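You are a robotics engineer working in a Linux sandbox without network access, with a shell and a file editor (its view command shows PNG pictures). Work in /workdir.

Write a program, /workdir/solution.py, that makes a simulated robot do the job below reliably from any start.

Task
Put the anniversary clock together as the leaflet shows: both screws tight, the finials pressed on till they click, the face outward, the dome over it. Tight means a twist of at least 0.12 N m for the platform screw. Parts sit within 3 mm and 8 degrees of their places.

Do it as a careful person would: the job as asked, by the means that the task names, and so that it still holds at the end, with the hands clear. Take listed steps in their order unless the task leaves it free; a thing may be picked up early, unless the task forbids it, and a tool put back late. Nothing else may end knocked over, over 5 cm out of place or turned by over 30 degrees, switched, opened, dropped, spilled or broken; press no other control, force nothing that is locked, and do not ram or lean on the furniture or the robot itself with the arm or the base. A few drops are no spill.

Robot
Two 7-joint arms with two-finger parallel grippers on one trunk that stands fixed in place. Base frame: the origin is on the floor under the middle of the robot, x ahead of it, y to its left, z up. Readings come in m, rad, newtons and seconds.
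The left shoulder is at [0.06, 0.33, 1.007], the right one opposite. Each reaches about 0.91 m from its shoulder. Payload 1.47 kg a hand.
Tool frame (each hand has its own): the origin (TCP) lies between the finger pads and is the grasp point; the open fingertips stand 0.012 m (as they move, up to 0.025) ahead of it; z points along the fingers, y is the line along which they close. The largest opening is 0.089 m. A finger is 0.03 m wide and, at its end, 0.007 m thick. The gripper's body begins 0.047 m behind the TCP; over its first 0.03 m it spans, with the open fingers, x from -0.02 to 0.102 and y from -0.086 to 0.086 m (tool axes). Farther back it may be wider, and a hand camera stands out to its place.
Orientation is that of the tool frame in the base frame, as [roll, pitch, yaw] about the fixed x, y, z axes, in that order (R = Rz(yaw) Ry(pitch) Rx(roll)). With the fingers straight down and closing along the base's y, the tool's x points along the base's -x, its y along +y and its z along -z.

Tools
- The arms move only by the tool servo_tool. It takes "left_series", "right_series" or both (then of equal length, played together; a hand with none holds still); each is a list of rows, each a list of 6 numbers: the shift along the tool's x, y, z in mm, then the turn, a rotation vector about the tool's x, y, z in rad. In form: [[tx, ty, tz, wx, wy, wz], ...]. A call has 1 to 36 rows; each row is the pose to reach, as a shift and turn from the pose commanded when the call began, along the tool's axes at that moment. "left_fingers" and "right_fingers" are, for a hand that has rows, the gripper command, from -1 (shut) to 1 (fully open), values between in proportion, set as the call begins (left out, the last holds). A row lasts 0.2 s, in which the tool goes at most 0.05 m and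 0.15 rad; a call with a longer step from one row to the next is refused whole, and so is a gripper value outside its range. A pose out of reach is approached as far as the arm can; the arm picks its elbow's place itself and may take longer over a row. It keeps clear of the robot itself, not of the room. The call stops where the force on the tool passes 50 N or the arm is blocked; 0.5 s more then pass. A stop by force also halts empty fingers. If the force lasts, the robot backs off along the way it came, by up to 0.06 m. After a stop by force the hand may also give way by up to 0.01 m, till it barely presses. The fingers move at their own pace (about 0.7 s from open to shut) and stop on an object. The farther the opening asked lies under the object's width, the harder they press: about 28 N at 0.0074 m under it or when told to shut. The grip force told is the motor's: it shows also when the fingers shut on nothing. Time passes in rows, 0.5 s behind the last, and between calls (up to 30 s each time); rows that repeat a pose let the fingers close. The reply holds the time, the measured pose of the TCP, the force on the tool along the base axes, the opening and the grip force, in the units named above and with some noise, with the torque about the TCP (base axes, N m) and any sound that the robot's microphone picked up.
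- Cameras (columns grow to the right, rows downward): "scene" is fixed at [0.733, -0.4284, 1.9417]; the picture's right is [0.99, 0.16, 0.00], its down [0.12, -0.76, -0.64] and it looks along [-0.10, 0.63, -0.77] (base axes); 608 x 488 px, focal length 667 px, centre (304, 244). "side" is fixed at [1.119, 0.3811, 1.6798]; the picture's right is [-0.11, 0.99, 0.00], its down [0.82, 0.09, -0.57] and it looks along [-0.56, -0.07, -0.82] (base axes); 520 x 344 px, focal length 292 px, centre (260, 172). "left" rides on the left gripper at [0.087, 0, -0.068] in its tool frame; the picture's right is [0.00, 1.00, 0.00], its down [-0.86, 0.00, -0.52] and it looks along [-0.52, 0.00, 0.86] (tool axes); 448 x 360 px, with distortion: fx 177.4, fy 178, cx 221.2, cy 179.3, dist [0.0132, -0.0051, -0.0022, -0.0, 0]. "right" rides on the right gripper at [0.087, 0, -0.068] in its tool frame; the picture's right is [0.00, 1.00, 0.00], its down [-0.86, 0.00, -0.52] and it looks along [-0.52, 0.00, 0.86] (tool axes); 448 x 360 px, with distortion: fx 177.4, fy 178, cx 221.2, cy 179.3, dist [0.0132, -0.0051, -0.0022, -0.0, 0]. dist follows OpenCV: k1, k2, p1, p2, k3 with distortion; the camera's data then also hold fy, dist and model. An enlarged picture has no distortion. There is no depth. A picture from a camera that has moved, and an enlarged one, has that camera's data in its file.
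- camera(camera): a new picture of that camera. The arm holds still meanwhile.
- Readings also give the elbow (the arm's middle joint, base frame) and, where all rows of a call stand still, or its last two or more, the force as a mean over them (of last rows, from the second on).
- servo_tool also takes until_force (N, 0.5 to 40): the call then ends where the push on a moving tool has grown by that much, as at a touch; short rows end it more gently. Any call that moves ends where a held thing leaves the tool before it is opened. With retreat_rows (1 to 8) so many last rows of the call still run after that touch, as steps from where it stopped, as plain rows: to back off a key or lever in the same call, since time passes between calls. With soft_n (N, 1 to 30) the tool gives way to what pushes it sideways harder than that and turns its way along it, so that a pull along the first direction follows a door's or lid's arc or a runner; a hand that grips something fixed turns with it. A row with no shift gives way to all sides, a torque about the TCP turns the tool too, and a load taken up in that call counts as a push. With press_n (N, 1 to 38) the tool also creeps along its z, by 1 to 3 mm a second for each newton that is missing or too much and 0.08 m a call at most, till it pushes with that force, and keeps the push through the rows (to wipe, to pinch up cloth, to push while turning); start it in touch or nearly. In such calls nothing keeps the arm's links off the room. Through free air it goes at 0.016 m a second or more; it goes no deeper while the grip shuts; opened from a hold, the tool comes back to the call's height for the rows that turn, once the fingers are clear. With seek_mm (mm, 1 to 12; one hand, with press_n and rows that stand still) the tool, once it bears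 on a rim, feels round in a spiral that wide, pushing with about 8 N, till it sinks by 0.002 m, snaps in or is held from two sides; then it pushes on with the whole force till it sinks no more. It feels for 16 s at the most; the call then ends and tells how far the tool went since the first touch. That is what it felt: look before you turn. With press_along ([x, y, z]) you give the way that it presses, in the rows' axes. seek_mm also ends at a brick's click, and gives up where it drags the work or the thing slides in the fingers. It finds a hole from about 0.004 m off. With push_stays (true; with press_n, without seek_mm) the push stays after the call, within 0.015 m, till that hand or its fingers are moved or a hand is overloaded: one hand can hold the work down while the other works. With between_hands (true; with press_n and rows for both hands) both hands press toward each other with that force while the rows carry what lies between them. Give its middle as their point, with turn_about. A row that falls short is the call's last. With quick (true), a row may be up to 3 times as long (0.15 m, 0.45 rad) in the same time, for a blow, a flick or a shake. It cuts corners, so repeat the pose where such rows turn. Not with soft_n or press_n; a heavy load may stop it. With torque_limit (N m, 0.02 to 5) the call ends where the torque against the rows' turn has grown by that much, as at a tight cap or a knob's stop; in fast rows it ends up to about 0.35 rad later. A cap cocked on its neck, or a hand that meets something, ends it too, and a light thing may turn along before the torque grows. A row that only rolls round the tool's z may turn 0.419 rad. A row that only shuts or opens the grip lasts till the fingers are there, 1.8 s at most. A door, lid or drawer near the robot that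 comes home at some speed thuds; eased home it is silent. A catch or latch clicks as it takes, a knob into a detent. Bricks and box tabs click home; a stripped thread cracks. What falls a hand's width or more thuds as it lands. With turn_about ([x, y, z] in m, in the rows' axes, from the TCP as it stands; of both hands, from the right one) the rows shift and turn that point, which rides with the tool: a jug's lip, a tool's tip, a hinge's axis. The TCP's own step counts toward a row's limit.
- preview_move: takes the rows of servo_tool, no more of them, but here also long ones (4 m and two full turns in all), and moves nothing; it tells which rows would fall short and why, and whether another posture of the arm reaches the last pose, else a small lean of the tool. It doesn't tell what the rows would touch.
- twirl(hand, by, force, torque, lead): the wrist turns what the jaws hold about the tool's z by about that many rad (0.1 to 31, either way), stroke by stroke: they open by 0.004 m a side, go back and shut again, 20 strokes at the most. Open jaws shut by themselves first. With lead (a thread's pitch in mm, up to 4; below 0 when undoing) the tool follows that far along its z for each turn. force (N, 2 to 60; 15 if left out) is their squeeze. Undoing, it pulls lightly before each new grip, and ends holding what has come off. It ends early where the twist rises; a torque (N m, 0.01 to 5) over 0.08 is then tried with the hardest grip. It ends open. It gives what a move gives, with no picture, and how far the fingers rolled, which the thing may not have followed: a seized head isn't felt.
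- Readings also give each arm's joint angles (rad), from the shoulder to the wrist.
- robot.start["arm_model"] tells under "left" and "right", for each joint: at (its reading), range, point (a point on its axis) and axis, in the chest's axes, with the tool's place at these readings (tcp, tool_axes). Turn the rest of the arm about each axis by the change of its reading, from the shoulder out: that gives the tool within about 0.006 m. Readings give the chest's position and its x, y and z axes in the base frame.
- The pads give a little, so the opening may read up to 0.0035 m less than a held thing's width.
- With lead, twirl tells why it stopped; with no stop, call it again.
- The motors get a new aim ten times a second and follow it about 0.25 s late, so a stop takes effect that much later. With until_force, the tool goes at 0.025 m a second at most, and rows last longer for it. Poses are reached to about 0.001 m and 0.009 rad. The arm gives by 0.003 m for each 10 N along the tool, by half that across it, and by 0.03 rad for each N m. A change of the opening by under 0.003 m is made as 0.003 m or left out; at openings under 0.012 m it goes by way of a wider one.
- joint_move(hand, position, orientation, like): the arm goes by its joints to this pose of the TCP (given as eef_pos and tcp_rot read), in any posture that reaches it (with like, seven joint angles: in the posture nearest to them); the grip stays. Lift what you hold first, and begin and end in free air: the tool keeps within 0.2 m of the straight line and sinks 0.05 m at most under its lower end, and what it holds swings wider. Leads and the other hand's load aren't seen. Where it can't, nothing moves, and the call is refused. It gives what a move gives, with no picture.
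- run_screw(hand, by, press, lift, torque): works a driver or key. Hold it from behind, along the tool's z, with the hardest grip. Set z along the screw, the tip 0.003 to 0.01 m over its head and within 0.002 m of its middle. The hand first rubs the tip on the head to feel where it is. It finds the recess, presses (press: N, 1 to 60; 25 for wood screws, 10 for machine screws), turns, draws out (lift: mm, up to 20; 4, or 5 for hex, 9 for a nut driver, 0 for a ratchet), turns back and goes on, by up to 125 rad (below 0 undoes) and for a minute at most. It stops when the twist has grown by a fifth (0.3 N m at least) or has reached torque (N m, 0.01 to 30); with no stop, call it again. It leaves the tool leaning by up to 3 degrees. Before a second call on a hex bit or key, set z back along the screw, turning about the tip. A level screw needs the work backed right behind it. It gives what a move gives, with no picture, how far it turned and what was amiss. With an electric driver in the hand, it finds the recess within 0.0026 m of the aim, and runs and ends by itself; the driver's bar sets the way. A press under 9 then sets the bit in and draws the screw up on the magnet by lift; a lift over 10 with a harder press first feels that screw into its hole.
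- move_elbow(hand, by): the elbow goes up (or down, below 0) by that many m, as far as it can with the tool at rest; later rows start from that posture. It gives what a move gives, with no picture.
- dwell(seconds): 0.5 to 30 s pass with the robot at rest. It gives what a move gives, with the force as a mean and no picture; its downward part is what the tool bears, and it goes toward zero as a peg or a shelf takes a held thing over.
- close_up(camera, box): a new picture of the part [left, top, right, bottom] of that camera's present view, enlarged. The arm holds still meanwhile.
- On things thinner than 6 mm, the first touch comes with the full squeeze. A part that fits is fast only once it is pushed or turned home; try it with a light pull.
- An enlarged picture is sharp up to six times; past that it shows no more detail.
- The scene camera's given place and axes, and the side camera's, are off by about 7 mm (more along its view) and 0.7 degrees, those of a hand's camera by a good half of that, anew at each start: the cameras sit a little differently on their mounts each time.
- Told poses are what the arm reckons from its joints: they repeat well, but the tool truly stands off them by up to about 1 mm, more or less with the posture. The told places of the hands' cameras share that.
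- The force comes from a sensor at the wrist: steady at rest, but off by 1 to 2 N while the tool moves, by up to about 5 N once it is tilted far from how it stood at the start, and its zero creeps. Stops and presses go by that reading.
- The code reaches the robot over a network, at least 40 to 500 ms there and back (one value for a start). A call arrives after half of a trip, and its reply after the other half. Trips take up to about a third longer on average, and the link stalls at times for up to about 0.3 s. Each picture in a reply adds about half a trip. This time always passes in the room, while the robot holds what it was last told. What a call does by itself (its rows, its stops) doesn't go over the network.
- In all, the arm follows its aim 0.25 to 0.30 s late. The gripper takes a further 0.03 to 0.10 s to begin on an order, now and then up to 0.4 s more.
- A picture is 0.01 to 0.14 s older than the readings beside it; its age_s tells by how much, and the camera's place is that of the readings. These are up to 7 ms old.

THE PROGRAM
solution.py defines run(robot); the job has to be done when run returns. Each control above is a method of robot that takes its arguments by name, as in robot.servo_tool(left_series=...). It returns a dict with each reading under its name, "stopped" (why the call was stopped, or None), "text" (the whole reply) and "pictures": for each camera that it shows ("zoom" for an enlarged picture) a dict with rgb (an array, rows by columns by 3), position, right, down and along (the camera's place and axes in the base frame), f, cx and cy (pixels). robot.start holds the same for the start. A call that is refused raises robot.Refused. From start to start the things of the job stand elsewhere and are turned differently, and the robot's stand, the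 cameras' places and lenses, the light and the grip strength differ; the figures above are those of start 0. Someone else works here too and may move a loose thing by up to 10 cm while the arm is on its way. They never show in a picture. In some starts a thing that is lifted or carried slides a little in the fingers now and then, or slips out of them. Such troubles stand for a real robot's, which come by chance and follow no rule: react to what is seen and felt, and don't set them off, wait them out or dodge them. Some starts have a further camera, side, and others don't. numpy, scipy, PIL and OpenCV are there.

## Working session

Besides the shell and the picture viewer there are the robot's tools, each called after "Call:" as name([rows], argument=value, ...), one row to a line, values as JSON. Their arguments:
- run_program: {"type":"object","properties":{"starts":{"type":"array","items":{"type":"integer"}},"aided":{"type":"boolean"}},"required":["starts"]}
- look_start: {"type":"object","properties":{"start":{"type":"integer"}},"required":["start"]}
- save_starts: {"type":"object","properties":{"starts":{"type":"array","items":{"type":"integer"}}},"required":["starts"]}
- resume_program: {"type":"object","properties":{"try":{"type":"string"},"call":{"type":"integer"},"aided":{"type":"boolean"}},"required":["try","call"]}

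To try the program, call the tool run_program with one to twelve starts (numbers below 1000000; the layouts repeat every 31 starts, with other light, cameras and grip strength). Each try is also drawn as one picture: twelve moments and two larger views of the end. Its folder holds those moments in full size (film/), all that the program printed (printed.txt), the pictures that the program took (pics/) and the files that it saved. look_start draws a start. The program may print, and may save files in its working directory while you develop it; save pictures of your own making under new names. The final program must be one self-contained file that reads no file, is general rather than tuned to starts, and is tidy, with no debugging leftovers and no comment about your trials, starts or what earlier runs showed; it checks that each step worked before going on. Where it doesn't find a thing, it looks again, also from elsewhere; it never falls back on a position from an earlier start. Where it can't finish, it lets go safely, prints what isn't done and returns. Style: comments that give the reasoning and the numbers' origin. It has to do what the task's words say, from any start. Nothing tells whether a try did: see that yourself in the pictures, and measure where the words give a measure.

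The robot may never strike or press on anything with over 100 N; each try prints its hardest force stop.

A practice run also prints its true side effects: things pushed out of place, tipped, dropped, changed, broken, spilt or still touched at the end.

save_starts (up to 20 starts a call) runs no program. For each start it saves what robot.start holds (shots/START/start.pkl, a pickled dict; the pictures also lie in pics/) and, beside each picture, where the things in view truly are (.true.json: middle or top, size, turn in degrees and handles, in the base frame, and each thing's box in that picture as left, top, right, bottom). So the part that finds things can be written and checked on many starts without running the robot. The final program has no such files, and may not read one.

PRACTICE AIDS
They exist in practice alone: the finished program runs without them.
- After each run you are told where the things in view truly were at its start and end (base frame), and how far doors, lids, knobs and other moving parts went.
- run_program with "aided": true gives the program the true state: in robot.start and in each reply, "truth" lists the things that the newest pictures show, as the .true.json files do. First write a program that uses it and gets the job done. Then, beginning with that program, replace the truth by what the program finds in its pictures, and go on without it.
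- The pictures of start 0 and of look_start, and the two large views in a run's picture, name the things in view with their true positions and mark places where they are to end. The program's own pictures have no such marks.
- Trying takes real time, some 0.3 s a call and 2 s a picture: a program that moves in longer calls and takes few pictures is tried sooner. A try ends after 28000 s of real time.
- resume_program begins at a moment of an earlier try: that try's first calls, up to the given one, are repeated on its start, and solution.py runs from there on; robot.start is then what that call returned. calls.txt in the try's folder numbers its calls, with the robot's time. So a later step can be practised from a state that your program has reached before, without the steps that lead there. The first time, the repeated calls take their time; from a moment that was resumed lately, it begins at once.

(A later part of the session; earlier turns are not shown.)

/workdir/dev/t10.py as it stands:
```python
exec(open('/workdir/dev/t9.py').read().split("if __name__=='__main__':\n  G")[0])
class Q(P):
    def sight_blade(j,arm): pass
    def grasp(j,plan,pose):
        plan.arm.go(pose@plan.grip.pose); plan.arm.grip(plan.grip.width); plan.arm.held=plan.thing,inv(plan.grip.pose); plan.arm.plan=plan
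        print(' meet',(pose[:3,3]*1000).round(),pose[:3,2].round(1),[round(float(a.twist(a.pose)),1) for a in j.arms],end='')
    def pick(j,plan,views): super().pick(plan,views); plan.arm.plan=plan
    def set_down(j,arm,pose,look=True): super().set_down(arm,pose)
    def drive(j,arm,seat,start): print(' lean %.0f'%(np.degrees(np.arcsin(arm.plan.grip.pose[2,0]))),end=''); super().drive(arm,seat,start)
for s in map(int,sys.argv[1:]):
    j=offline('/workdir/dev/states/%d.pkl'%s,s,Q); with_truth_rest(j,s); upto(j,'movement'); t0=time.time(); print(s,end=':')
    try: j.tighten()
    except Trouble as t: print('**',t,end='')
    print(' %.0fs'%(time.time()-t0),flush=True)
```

```bash
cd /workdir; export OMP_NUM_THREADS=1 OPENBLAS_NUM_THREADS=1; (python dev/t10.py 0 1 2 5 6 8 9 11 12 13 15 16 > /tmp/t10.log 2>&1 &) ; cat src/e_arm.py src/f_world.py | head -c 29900
```

```text
# ---------------------------------------------------------------- the arms

UPPER_ARM, FOREARM = 0.298, 0.351
ARM_SPAN = 0.636    # shoulder to wrist with the elbow nearly straight (0.649 at the very most)
STRAIGHT_ELBOW = 0.58   # the fourth joint's angle 3 mm short of that
WRIST_LIMIT = 2.85  # the last joint stops a little short of half a turn to each side
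WRIST_BACK = -0.85  # bent farther back than this, joint_move may take another posture, with the elbow swung out low
ELBOW_ASIDE = 0.9   # the third joint's angle up to which the elbow stays well above the table
STICK = 0.3 * MM    # scatter of the tool round its commanded place, as the joints stick


class Trouble(Exception):
    """A step did not work; the caller looks again and tries anew."""


def cross(a, b):
    return np.stack([a[..., 1] * b[..., 2] - a[..., 2] * b[..., 1], a[..., 2] * b[..., 0] - a[..., 0] * b[..., 2],
                     a[..., 0] * b[..., 1] - a[..., 1] * b[..., 0]], -1)


def lengths(v):
    return np.sqrt((v * v).sum(-1))


def between(A, B, step):
    """Poses along the straight way from A to B, at most that far and 0.13 rad apart."""
    row = to_row(inv(A) @ B)
    n = int(max(norm(row[:3]) / step, norm(row[3:]) / 0.13)) + 1
    return [A @ from_row(row * k / n) for k in range(1, n + 1)]


class Arm:
    def __init__(self, link, name):
        self.link, self.name, self.eye = link, name, Eye()
        self.shoulder = np.array(link.reply["chest position"]) + [0.06, 0.33 if name == "left" else -0.33, 0]
        self.held = None    # (thing, its pose in the tool frame)
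        self.plan = None    # by which it was taken
        self.gripped = None     # its pose when it was taken or had last slid; each look starts from there anew
        self.width = 0.0    # as read when it was taken
        self.rest = None    # where it waits while the other one works
        self.rear = 0.035   # how far the elbow may go behind the shoulder
        self.aim, self.doubt = self.pose, STICK ** 2
        self.model = {key: np.array(value, float) for key, value in link.robot.start["arm_model"][name].items()}
        self.chest = shift(*link.reply["chest position"])

    def reading(self, key):
        return np.array(self.link.reply[f"{self.name}_{key}"], float)

    @property
    def pose(self):
        T = shift(*self.reading("eef_pos"))
        T[:3, :3] = Rotation.from_euler("xyz", self.reading("tcp_rot")).as_matrix()
        return T

    @property
    def opening(self):
        return float(np.clip(self.reading("gripper_width"), 0, FULL_OPENING))

    # The wrist's last two axes cross 247 mm behind the TCP, and the forearm ends 76 mm aside from there.
    def wrist(self, T):
        z = T[..., :3, 2]
        hub = T[..., :3, 3] - 0.247 * z
        aside = hub - self.shoulder
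        aside = aside - z * (aside * z).sum(-1, keepdims=True)
        return hub - 0.076 * aside / np.maximum(lengths(aside), 1e-6)[..., None]

    def neutral_x(self, position, z):
        """Where the tool's x points with the last joint at zero: away from the shoulder, swung along with z."""
        out = (position - 0.247 * z - self.shoulder) * [1, 1, 0]
        out = out / lengths(out)[..., None]
        return out - (z - UP) * ((out * z).sum(-1) / np.maximum(1 - z[..., 2], 1e-6))[..., None]

    def twist(self, T):
        z, x = T[..., :3, 2], T[..., :3, 0]
        u = self.neutral_x(T[..., :3, 3], z)
        return np.arctan2((cross(u, x) * z).sum(-1), (u * x).sum(-1))

    def strain(self, T, slack=0):
        """How awkward each pose is for this arm; infinite where it can't be taken.

        Plans keep off the limits; slack (up to 1) gives that margin back, for poses that came out a little off.
        """
        wrist, twist = self.wrist(T), np.abs(self.twist(T))
        span, out = lengths(wrist - self.shoulder), lengths((wrist - self.shoulder)[..., :2])
        inward = -(T[..., :2, 2] * (wrist - self.shoulder)[..., :2]).sum(-1) / out
        # The room behind the robot is out of sight and may be tight, so the elbow stays over the robot's own stand.
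        bend = np.arccos(np.clip((UPPER_ARM ** 2 + span ** 2 - FOREARM ** 2) / (2 * UPPER_ARM * span), -1, 1))
        back = -UPPER_ARM * np.cos(np.arctan2((wrist - self.shoulder)[..., 2], out) + bend)
        possible = ((span < ARM_SPAN + 0.008 * slack) & (out > 0.19 - 0.02 * slack) & (twist < WRIST_LIMIT + 0.1 * slack)
                    & (inward < 0.8 + 0.1 * slack) & (T[..., 2, 2] < 0.1 + 0.1 * slack) & (back < self.rear + 0.03 * slack))
        return np.where(possible, np.maximum(span - 0.6, 0) * 12 + 0.08 * twist + np.maximum(twist - 2.3, 0)
                        + np.maximum(0.26 - out, 0) * 10 + np.maximum(inward, 0), np.inf)

    def posed(self, position, z, twist):
        position, z = np.asarray(position, float), unit(z)
        return frame(position, z, self.neutral_x(position, z)) @ turn(z=twist)

    def chain(self, joints):
        """The tool's pose at these joint angles, and a point and the direction of each joint's axis."""
        T, points, axes = self.chest, [], []
        for point, axis, angle_from_model in zip(self.model["point"], self.model["axis"], joints - self.model["at"]):
            points.append(apply(T, point))
            axes.append(T[:3, :3] @ axis)
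            T = T @ shift(*point) @ turn(*unit(axis) * angle_from_model) @ shift(*-point)
        x, _, z = self.model["tool_axes"]
        return T @ frame(self.model["tcp"], z, x), np.array(points), np.array(axes)

    def solve(self, T, joints, pulls=(0, 0, 0)):
        """The least change of the joints that gives a pose, which is how rows are followed; None if it is out of reach.

        Each pull is a step that also draws the elbow up, the forearm's roll to zero and all joints off their limits.
        """
        low, high = self.model["range"].T
        low = np.where(np.arange(7) == 3, STRAIGHT_ELBOW, low)
        margin = np.minimum(np.minimum(joints - low, high - joints) - 0.02, 0.1 if any(pulls) else 0.03)
        for pull in pulls:
            tool, points, axes = self.chain(joints)
            error = np.r_[T[:3, 3] - tool[:3, 3], 0.3 * to_row(T @ inv(tool))[3:]]
            J = np.vstack([cross(axes, tool[:3, 3] - points).T, 0.3 * axes.T])
            wish = 3 * (np.clip(joints, low + 0.3, high - 0.3) - joints) - joints * [0, 0, 0.3, 0, 0.5, 0, 0]
            wish[:3] += 9 * cross(axes[:3], points[3] - points[:3])[:, 2]
            wish *= pull
            step = wish + J.T @ np.linalg.solve(J @ J.T + 1e-4 * np.eye(6), error - J @ wish)
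            joints = joints + step / max(norm(step) / 0.4, 1)
        return joints if norm(error) < 3 * MM and (np.minimum(joints - low, high - joints) > margin).all() else None

    def posture(self, T):
        """The handiest joint angles for a pose, or None."""
        out = self.wrist(T) - self.shoulder
        lean = np.arctan2(T[:3, 2] @ unit(out * [1, 1, 0]), -T[2, 2])
        mirror = self.model["axis"][0, 2]
        guess = np.array([mirror * azimuth(out), 0.5, 0, 1.8, 0, 0.8 - lean, mirror * self.twist(T)])
        joints = self.solve(T, guess, [0.55] * 26 + [0.2] * 2 + [0] * 3)
        return None if joints is None or joints[5] < WRIST_BACK or abs(joints[2]) > ELBOW_ASIDE else joints

    def swing_to(self, joints):
        T = self.chain(joints)[0]
        why = self.use("joint_move", hand=self.name, position=T[:3, 3].tolist(), like=joints.tolist(),
                       orientation=Rotation.from_matrix(T[:3, :3]).as_euler("xyz").tolist())
        if why:
            raise Trouble(f"the {self.name} arm stopped: {why}")

    def play(self, poses, opening=None, **options):
        """Go through the poses. Returns why the arm stopped short, or None.

        Rows count from the commanded pose, which isn't told. The tool scatters round it, so it is carried
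        on from call to call and drawn toward each reading: the more, the longer the way that led there.
        """
        poses = list(poses)
        if opening is not None:
            options[f"{self.name}_fingers"] = float(np.clip(2 * opening / FULL_OPENING - 1, -1, 1))
        while poses:
            here, doubt, rows = inv(self.aim), self.doubt, []
            while poses and len(rows) < 36:
                row = to_row(here @ poses[0])
                rows.append([float(v) for v in row * [1000, 1000, 1000, 1, 1, 1]])
                last = poses.pop(0)
            why = self.use("servo_tool", **{f"{self.name}_series": rows}, **options)
            if why:
                return why
            off = to_row(inv(last) @ self.pose)
            if "press_n" not in options and norm(off[:3]) < 3 * MM:
                doubt += (0.003 * norm((here @ last)[:3, 3])) ** 2 + 1e-8
                trust = doubt / (doubt + STICK ** 2)
                self.aim, self.doubt = last @ from_row(off * np.repeat([trust, 0.35], 3)), (1 - trust) * doubt
        return None

    def use(self, tool, **arguments):
        why = self.link.call(tool, **arguments)
        self.aim, self.doubt = self.pose, STICK ** 2
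        if self.held and "left the tool" in (why or ""):
            thing, self.held = self.held[0], None
            raise Trouble(f"the {thing.kind.name} slipped out of the {self.name} hand")
        return why

    def go(self, *stations, opening=None, step=0.04, **options):
        poses = [self.aim]
        for T in stations:
            poses += between(poses[-1], T, step)
        return self.play(poses[1:] + poses[-1:], opening, **options)

    def nudge(self, way):
        """Shift the commanded pose, however far a push holds the tool off it."""
        row = [float(v) for v in way @ self.pose[:3, :3] / MM] + [0, 0, 0]
        self.use("servo_tool", **{f"{self.name}_series": [row, row]})

    def grip(self, opening):
        self.play([self.aim], opening)


class Link:
    """The robot, and the newest readings that it gave."""

    def __init__(self, robot):
        self.robot, self.reply, self.sounds = robot, robot.start, ""

    def call(self, tool, **arguments):
        """Run a tool that moves; returns why it ended early, or None."""
        try:
            self.reply = getattr(self.robot, tool)(**arguments)
        except self.robot.Refused as refusal:
            raise Trouble(f"{tool} was refused: {refusal}")
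        self.sounds += str(self.reply.get("heard", ""))
        return self.reply["stopped"] or next((key for key in self.reply if "out of reach" in key), None)

    @property
    def clicked(self):
        return "snap" in self.sounds or "click" in self.sounds


# ---------------------------------------------------------------- kinds of part, and how each can be held

def spins(n):
    return np.array([turn(z=2 * np.pi * k / n) for k in range(n)])


class Grip:
    """The tool's pose in a part's frame when the pads, this far apart, hold it at this point."""

    def __init__(self, pose, point, width, cost):
        self.pose, self.point, self.width, self.cost = pose, point, width, cost
        self.axial, self.camera_high = pose[2, 2] < -0.999, pose[2, 0] > -0.72


class Hold:
    """A place to pinch (mm): its height and x in the part, azimuths of the closing line, width between the pads.

    depths: how far the fingertips may pass that place, the best first; leans: the angles (degrees)
    that the fingers may make with the part's axis; offsets: how far the place may lie off the pads' middle.
    """

    axes = np.eye(4)

    def __init__(self, height, azimuths, width, depths, leans=range(0, 91, 15), cost=0.0, offsets=(0, 6, 10), x=0):
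        self.point, self.azimuths, self.width, self.depths = np.array([x, 0, height]) * MM, azimuths, width, depths
        self.leans, self.cost, self.offsets = leans, cost, offsets

    def grips(self, solid):
        point, width = self.point, self.width * MM
        boxes = hand_boxes(width)
        for bearing, lean, offset, depth in itertools.product(
                self.azimuths, {s * a for a in self.leans for s in SIDES},
                {s * x for x in self.offsets for s in SIDES}, self.depths):
            pose = (shift(*point) @ self.axes @ turn(z=np.radians(bearing - 90)) @ turn(y=np.pi + np.radians(lean))
                    @ shift(-offset * MM, 0, depth * MM - fingertip(width)))
            gaps = box_gaps(solid.cloud, pose, boxes, 1)
            if gaps[:3].min() > -0.4 * MM and gaps[3:].min() > 4 * MM:
                yield Grip(pose, point, width, self.cost + abs(lean) / 90 + (offset / 16) ** 2
                           + 0.25 * self.depths.index(depth))


class EndHold(Hold):
    """By both ends: the only hold on a round part that lies crosswise so far away that the hand must lean out to it."""

    axes = frame([0, 0, 0], [1, 0, 0], [0, 1, 0])

    def __init__(self, length):
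        super().__init__(length / 2, (90, 270), length, (4.5, 3.2), (0,), 1.5, (0, 8, 11.5))


class Kind:
    """symmetry: the turns that leave the part looking the same.

    rests: the ways it can lie on a flat top, the handiest first: each as the tilt of its axis and
    the azimuth, in its own frame, of the side that is then uppermost (degrees).
    """

    def __init__(self, name, solid, symmetry, rests, holds):
        self.name, self.solid, self.symmetry, self.holds = name, solid, symmetry, holds
        self.count = {"weight": 4, "pillar": 2, "screw": 2, "finial": 2}.get(name, 1)
        self.round, self.rests = len(symmetry) > 4, [self.resting(*rest) for rest in rests]

    def resting(self, tilt, side=0):
        """The pose in which it lies like that at height zero, with its middle over the origin."""
        T = turn(y=-np.radians(tilt)) @ turn(z=-np.radians(side))
        return shift(*-apply(T, self.solid.middle)[:2], -apply(T, self.solid.points)[:, 2].min()) @ T

    def nearest_rest(self, pose):
        """Number of the rest that a pose is most like."""
        ups = (pose @ self.symmetry)[:, 2, :3]
        return int(np.argmax([(ups @ rest[2, :3]).max() for rest in self.rests]))

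    def grips(self):
        return [grip for hold in self.holds for grip in hold.grips(self.solid)]


def with_ends_swapped(turns, height):
    return np.concatenate([turns, turns @ shift(z=height * MM) @ turn(y=np.pi)])


ROUND = spins(24)
KINDS = {kind.name: kind for kind in [
    Kind("base", BASE, spins(2), [(0,)], []),
    Kind("pendulum", PENDULUM, spins(4), [(0,), (23,), (109,)], [
        Hold(45, (0, 22.5, 45, 67.5), 12.9, (7,), range(0, 76, 15), offsets=(0, 8))]),
    Kind("weight", WEIGHT, with_ends_swapped(spins(48), 15.8), [(0,), (90,)], [
        Hold(7.9, (90,), 16, (5.5, 4), (0, 8, 15, 30, 45, 60, 75, 90), offsets=(0, 9, 11.5)), EndHold(15.8)]),
    Kind("pillar", PILLAR, with_ends_swapped(ROUND, PILLAR_HEIGHT), [(0,), (90,)], [
        Hold(PILLAR_HEIGHT - 2, (90,), 15.2, (16,), (0,), offsets=(0,)),
        Hold(38, (90,), 13.8, (5,), (60, 75, 90), 0.3, (0,)),
        Hold(38, (90,), 15.2, (5,), (15, 30, 45), 0.5, (0, 8)), EndHold(PILLAR_HEIGHT)]),
    Kind("platform", PLATFORM, spins(2), [(0,), (90, 90), (146, 90)], [
        Hold(2.1, (90,), 28, (6, 3, 1.3), (0, 10, 20, 30, 45), offsets=(0, 11)),
        # Flat on the ground, leaning fingers have only their round corners for it: 0.7 mm over its underside.
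        *[Hold(2.1, (90,), 28, (3.5 - 2.1 / np.cos(np.radians(lean)),), (lean,), 1 + x / 10, (12.2,), x)
          for lean in (20, 30, 40, 50) for x in (0, 10, 22)],
        Hold(9, range(0, 180, 20), 3.6, (3.2,), (30, 45, 55), 6.0, (12.2,), 12)]),
    Kind("screw", SCREW, ROUND, [(0,), (46,), (180,)], [
        Hold(6.3, (90,), 9, (1.2,), (0,), offsets=(0, 5, 8.5)),
        Hold(4.8, (90,), 12.3, (3,), range(0, 91, 10), 1.5, (0, 11.5)),
        Hold(1.2, (90,), 4.7, (2.2,), (116, 120, 125, 135, 150, 180), 0.0, (0, 12.5))]),
    Kind("movement", MOVEMENT, spins(1), [(0,), (90, 270), (90, 0), (90, 180), (101, 90)], [
        Hold(26, (90, 270), 22, (10, 5), range(0, 91, 15), offsets=(0, 8)),
        Hold(30, (0, 180), 48, (6,), range(0, 91, 15), 0.6, (0, 8))]),
    Kind("finial", FINIAL, ROUND, [(0,), (90,)], [
        Hold(10, (90,), 11.7, (6.5, 4), range(0, 151, 15), offsets=(0, 7, 11.5)), EndHold(31)]),
    Kind("face", FACE, spins(1), [(90, 270), (90, 90)], [
        Hold(42, (0, 180), 49.6, (7, 4), (0, 15, 30, 45), offsets=(0, 9)),
        Hold(40, (0, 180), 49.6, (1,), (45, 60, 75, 90), 1.0, (0, 11.5))]),
    Kind("screwdriver", SCREWDRIVER, ROUND, [(83,)], [
        Hold(76, (90,), 34.6, (6, 3.5, 1), (25, 35, 45, 55, 65, 75, 83), offsets=(0, 6))]),
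    Kind("dome", DOME, ROUND, [(0,)], [Hold(186, (90,), 22, (8, 5), range(0, 61, 15))])]}


# The screwdriver turns best held from behind, but lies too low to be taken so. One hand takes it by the neck,
# with its camera toward the tip, and leaves the other one the rest of the handle. A lean of 10 degrees adds reach.
BY_NECK = [g for g in Hold(44, (90,), 28.8, (6, 3), (75, 83, 90), offsets=(0,)).grips(SCREWDRIVER) if g.pose[2, 0] < 0]
FROM_BEHIND = list(Hold(80, (90,), 34.6, (13,), (0, 10), offsets=(0,)).grips(SCREWDRIVER))


class Thing:
    def __init__(self, solid, pose, kind=None, share=1.0):
        self.solid, self.pose, self.kind = solid, pose, kind
        self.share = share  # of its outline that was borne out when it was found
        self.host = None    # what it is fitted on

    @property
    def middle(self):
        return apply(self.pose, self.solid.middle)

    @property
    def placed(self):
        return self.solid, self.pose


def part(name, pose, share=1.0):
    return Thing(KINDS[name].solid, pose, KINDS[name], share)


# ---------------------------------------------------------------- what stands where, and the room left for a hand

class World:
    def __init__(self, table):
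        self.table, self.boards, self.scenery, self.parts = table, [], [], []
        self.top = None     # outline of the table's top
        self.unseen = 0.0   # up to this height (base frame) there may be things not yet found

    def doubt(self):
        """Till the next survey, ways lead over the top of the leaflet, which is the tallest thing."""
        self.unseen = self.table + LEAFLET.high[2] + 0.02

    @property
    def centre(self):
        """Midway between the boards, with x from the left one to the right one."""
        left, right = (b.pose[:3, 3] for b in self.boards)
        return frame((left + right) / 2, UP, right - left)

    @property
    def things(self):
        return self.boards + self.scenery + self.parts

    def ground(self, points):
        """Height of the table or board under each point."""
        points = np.asarray(points, float)
        z = np.full(points.shape[:-1], self.table)
        for b in self.boards:
            on = (np.abs(apply(inv(b.pose), points)[..., :2]) < b.solid.high[:2]).all(-1)
            z = np.where(on, self.table + BOARD_THICK, z)
        return z

    def shift_with_load(self, thing, pose):
        """Give a thing a new pose, and take along what is fitted on it."""
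        for other in self.parts:
            if other.host is thing:
                self.shift_with_load(other, pose @ inv(thing.pose) @ other.pose)
        thing.pose = pose

    def near(self, point, radius, but=()):
        """(solid, pose) of the things about a point, to be drawn with one that is being fitted."""
        return [t.placed for t in self.things if t not in but and norm(t.middle - point) < radius + t.solid.radius]


class Room:
    """The world's obstacles as points: all of them near the fingers, one in 10 mm for the rest of the hand."""

    def __init__(self, world, but=(), extra=()):
        self.world, self.to_centre, self.half_width = world, inv(world.centre), 0.61
        clouds = [apply(T, solid.cloud) for solid, T in [t.placed for t in world.things if t not in but] + list(extra)]
        self.fine = np.vstack(clouds + [np.zeros((1, 3))])
        self.coarse = np.asfortranarray(thinned(self.fine, 0.01), np.float32)
        self.tree, self.coarse_tree = (cKDTree(points, balanced_tree=False) for points in (self.fine, self.coarse))

    def pierced(self, tools, boxes):
        """A quick test of many poses at once: whether something lies right within the hand."""
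        probes = boxes.mean(1)[:, None] + np.diff(boxes, axis=1) * np.outer([-0.5, 0, 0.5], [0, 0, 1])
        radii = np.repeat(np.diff(boxes, axis=1).min((1, 2)) / 2, 3)
        probes[..., 2] = np.clip(probes[..., 2], boxes[:, :1, 2] + radii[::3, None], boxes[:, 1:, 2] - radii[::3, None])
        probes = np.vstack([*probes, *probes * [1, -1, 1]])
        points = tools[:, None, :3, 3] + np.einsum("kij,pj->kpi", tools[:, :3, :3], probes)
        return (self.coarse_tree.query(points, distance_upper_bound=radii.max())[0] < np.tile(radii, 2)).any(1)

    def gap(self, T, boxes, corners, exact=True):
        """Room between the hand and the things, and between the fingers and the ground.

        Only the fingers may come really close: the rest of the hand is known less well.
        """
        gaps = box_gaps(self.coarse, T, boxes) - 5 * MM
        if exact and gaps[:3].min() < 8 * MM:
            low, high = boxes[:3, 0].min(0), boxes[:3, 1].max(0)
            close = self.tree.query_ball_point(apply(T, [0, 0, (low[2] + high[2]) / 2]), np.hypot(high[1], 0.039) + 8 * MM)
            gaps[:3] = np.minimum(box_gaps(self.fine[close], T, boxes[:3], 1) - [0, 0, 1.5 * MM], 8 * MM)
        points = apply(T, corners)
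        height = points[:, 2] - self.world.ground(points) - np.where(corners[:, 2] < -0.04, 6 * MM, 0)
        return min(gaps.min(), self.wall_gap(T, corners) + 0.015 * (not exact)), height.min()

    def wall_gap(self, T, corners):
        """The table fills a recess 1.3 m wide; the forearm joins the wrist sideways, and needs more room."""
        aside = np.abs(apply(self.to_centre @ T, corners)[:, 0]) + np.where(corners[:, 2] < -0.2, 0.07, 0)
        return self.half_width - aside.max()

    def load_gap(self, solid, T):
        """Room round the bounding box of a thing that is carried."""
        box, lowest = np.array([[solid.low, solid.high]]) - solid.middle, apply(T, solid.points)
        return min(box_gaps(self.coarse, T @ shift(*solid.middle), box)[0] - 3 * MM,
                   (lowest[:, 2] - self.world.ground(lowest)).min())

    def free(self, arm, T, opening):
        """Room for the hand, its load and the forearm on the way somewhere."""
        boxes, corners = hand_shape(round(opening, 3))
        gap = min(self.gap(T, boxes, corners, exact=False))
        if arm.held:
            gap = min(gap, self.load_gap(arm.held[0].solid, T @ arm.held[1]))
        wrist = arm.wrist(T)
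        forearm = wrist + np.outer([0, 0.25, 0.5], arm.shoulder + 0.25 * UP - wrist)
        return min(gap, lengths(self.coarse[:, None] - forearm).min() - 0.06)

    def elbow_gap(self, arm, elbow):
        return min(0.55 - abs(apply(self.to_centre, elbow)[0]), elbow[0] - arm.shoulder[0] + arm.rear)

    def suits(self, arm, T):
        """Whether the arm truly reaches a pose, with room for its elbow; strain is only a quick estimate."""
        joints = arm.posture(T)
        return joints is not None and self.elbow_gap(arm, arm.chain(joints)[1][3]) > -0.01


@functools.lru_cache(maxsize=256)
def hand_shape(opening, gap=None):
    boxes = hand_boxes(opening, gap)
    return boxes, hand_corners(boxes)


def route(arm, room, goal, opening):
    """A short way to a pose that keeps 12 mm from everything; right at a tight end less will do.

    Rows never set the elbow right again, and can leave the wrist flipped over; so the hand only goes up and
    down by rows, and crosses by the joints into a posture of our choice.
    Returns the stations up, the postures across and the stations down.
    """
    # A hand that starts far out to the side shows that there is room there.
    room.half_width -= min(room.wall_gap(arm.pose, hand_shape(round(opening, 3))[1]), 0)
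    ends = (arm.pose, arm.reading("joint angles")), (goal, arm.posture(goal))
    ample, at_ends = 0.012, [room.free(arm, T, opening) - 2 * MM for T, _ in ends]

    def lifted(T, height, back):
        out = T.copy()
        out[:3, 3] += back * unit((arm.shoulder - T[:3, 3]) * [1, 1, 0])
        out[2, 3] = max(out[2, 3], height)
        return out

    def follow(end, A, B, joints):
        for share in np.linspace(0, 1, int(norm(A[:3, 3] - B[:3, 3]) / 0.015 + 1.99))[1:]:
            T = A + (B - A) * share
            wanted = min(ample, at_ends[end] + 0.15 * norm((T - ends[end][0])[:2, 3]))
            if joints is not None:
                joints = arm.solve(T, joints) if room.free(arm, T, opening) > wanted else None
        return joints

    @functools.cache
    def leg(end, height, back):
        """From an end up to that height: straight up while the arm reaches, then back toward the shoulder."""
        T, joints = ends[end]
        top = lifted(T, height, back)
        for share in (1, 0.6, 0.3, 0) if back else (1,):
            knee = lifted(T, T[2, 3] + share * (height - T[2, 3]), 0)
            reached = follow(end, knee, top, follow(end, T, knee, joints))
            if reached is not None:
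                return [B for A, B in ((T, knee), (knee, top)) if not np.allclose(A, B)], reached
        return None

    def crossing(a, b, splits=2):
        """Postures that lead from a to b. The joints move evenly, so the tool sags on a long swing; that one is split."""
        A, B = arm.chain(a)[0], arm.chain(b)[0]
        n = int(norm(A[:3, 3] - B[:3, 3]) / 0.02 + np.abs(a - b).max() / 0.12) + 2
        for share in sorted(np.arange(1, n) / n, key=lambda share: abs(share - 0.5)):
            T, points, _ = arm.chain(a + (b - a) * share)
            # Well within what joint_move allows, so that it takes this plain way.
            if T[2, 3] < min(A[2, 3], B[2, 3]) - 0.03 or norm((T - A - (B - A) * share)[:3, 3]) > 0.12:
                T = arm.chain((a + b) / 2)[0]
                T[:3, 3] = (A + B)[:3, 3] / 2
                for middle in (arm.solve(T, (a + b) / 2, [0] * 6), arm.posture(T), (a + b) / 2) if splits else ():
                    first = middle is not None and crossing(a, middle, splits - 1)
                    second = first and crossing(middle, b, splits - 1)
                    if second:
                        return first + second
                return None
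            if room.elbow_gap(arm, points[3]) < min(room.elbow_gap(arm, arm.reading("elbow")), 0) - 0.02:
                return None
            if room.free(arm, T, opening) < ample or T[2, 3] < room.world.unseen:
                return None
        return [b]

    backs, low = (0, 0.04, 0.08, 0.14, 0.22), max(min(T[2, 3] for T, _ in ends), room.world.unseen + 0.03)
    for _, height, back in sorted((rise + 1.2 * back, low + rise, back) for back in backs
                                  for rise in (0, 0.03, 0.06, 0.1, 0.14, 0.18, 0.23, 0.29, 0.36)):
        up, down = (next(filter(None, (leg(end, height, b) for b in backs if b >= back)), None) for end in (0, 1))
        postures = up and down and crossing(up[1], down[1])
        if postures:
            return up[0], postures, down[0][::-1][1:] + [goal] * bool(down[0])
    raise Trouble("no free way for the hand")


# ---------------------------------------------------------------- choosing a grip

OPEN_BY = 6 * MM    # round a part that is to be picked up
LET_GO_BY = 4 * MM  # from one that is set down


def backed(T, way):
    """The tool's pose that much higher, as nearly as it can go without moving along its closing line."""
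    return shift(*(way * unit(UP - T[:3, 1] * T[2, 1]))) @ T


def tightness(gap, ample, least):
    return np.inf if gap < least else 2.0 * max(1 - gap / ample, 0) ** 2


class Stances:
    """The ways for one arm to have a part at one of some poses, with each grip; coming and going straight up."""

    def __init__(self, arm, room, grips, poses, rise, spare, costs=0.0):
        self.arm, self.room, self.grips, self.poses, self.rise, self.spare = arm, room, grips, poses, rise, spare
        self.tools = poses[None] @ np.array([g.pose for g in grips])[:, None]
        lean = np.arccos(np.clip(-self.tools[..., 2, 2], -1, 1))
        roll = np.arcsin(np.minimum(np.abs(self.tools[..., 2, 1]), 1))
        self.rough = (np.maximum(arm.strain(self.tools), arm.strain(shift(z=rise) @ self.tools))
                      + 0.3 * lean + 2 * roll + np.where(roll > 0.5, np.inf, 0) + costs)
        for g in range(len(grips)):
            lowest = (self.shape(g)[1] @ self.tools[g, :, 2, :3].T).min(0) + self.tools[g, :, 2, 3]
            self.rough[g, lowest < room.world.table + 0.4 * MM] = np.inf
        self.bound, self.known = self.rough.min(1), {}

    def shape(self, g):
        return hand_shape(self.grips[g].width + self.spare, self.grips[g].width)

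    def cost(self, g, k, limit=np.inf):
        shape = self.shape(g)
        gap, height = self.room.gap(self.tools[g, k], *shape)
        cost = self.rough[g, k] + tightness(gap, 5 * MM, 0.5 * MM) + tightness(height, 2 * MM, 0.4 * MM) / 2
        for up in np.arange(0.012, self.rise + 0.011, 0.012):
            if cost < limit:
                higher = self.room.gap(backed(self.tools[g, k], up), *shape)[0]
                if higher < gap:
                    cost, gap = cost + tightness(higher, 5 * MM, 0.5 * MM), higher
        leaning = self.tools[g, k, 2, 2] > -0.95
        if cost < limit and leaning and not self.room.suits(self.arm, raised(self.tools[g, k], self.rise)):
            return np.inf
        return cost

    def best(self, g):
        """Cost and number of the best pose for this grip."""
        if g not in self.known:
            self.known[g] = self.search(g)
        return self.known[g]

    def search(self, g):
        best, order = (np.inf, None), np.argsort(self.rough[g])[:min(100, np.isfinite(self.rough[g]).sum
```

```bash
cd /workdir; cat src/e_arm.py src/f_world.py | tail -c +29901
```

```text
())]
        for k in order[~self.room.pierced(self.tools[g, order], self.shape(g)[0])]:
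            if self.rough[g, k] >= best[0]:
                break
            best = min(best, (self.cost(g, k, best[0]), k), key=lambda pair: pair[0])
        return best


class Strokes(Stances):
    """Stances all round a screw, 15 degrees apart; a stroke needs so many steps of them in a row, clockwise."""

    STEPS = 7

    def search(self, g):
        costs = [self.cost(g, k) if np.isfinite(rough) else np.inf for k, rough in enumerate(self.rough[g])]
        worst = np.max([np.roll(costs, step) for step in range(self.STEPS + 1)], axis=0)
        return worst.min(), int(worst.argmin())


class Plan:
    def __init__(self, cost=np.inf, thing=None, arm=None, grip=None, poses=(None,), spare=OPEN_BY, seat=None):
        self.cost, self.thing, self.arm, self.grip, self.spare = cost, thing, arm, grip, spare
        self.poses, self.taken, self.put = poses, poses[0], poses[-1]    # the part's pose at each end
        self.seat = seat    # None if it is only set down
        self.passes_to = None   # the other hand's plan, if that one gets the part from this one


def best_plan(thing, *ends, seat=None):
    """The cheapest grip that suits these ends of a carry."""
    plan, grips = Plan(), ends[0].grips
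    bounds = np.array([g.cost for g in grips]) + sum(end.bound for end in ends)
    for g in np.argsort(bounds):
        cost, poses = bounds[g], []
        for end in ends:
            if cost < plan.cost:
                more, k = end.best(g)
                cost += more - end.bound[g]
                poses.append(None if k is None else end.poses[k])
        if cost < plan.cost:
            plan = Plan(cost, thing, ends[0].arm, grips[g], poses, ends[0].spare, seat)
    return plan


def cheapest(plans):
    return min(plans, key=lambda plan: plan.cost, default=Plan())
```

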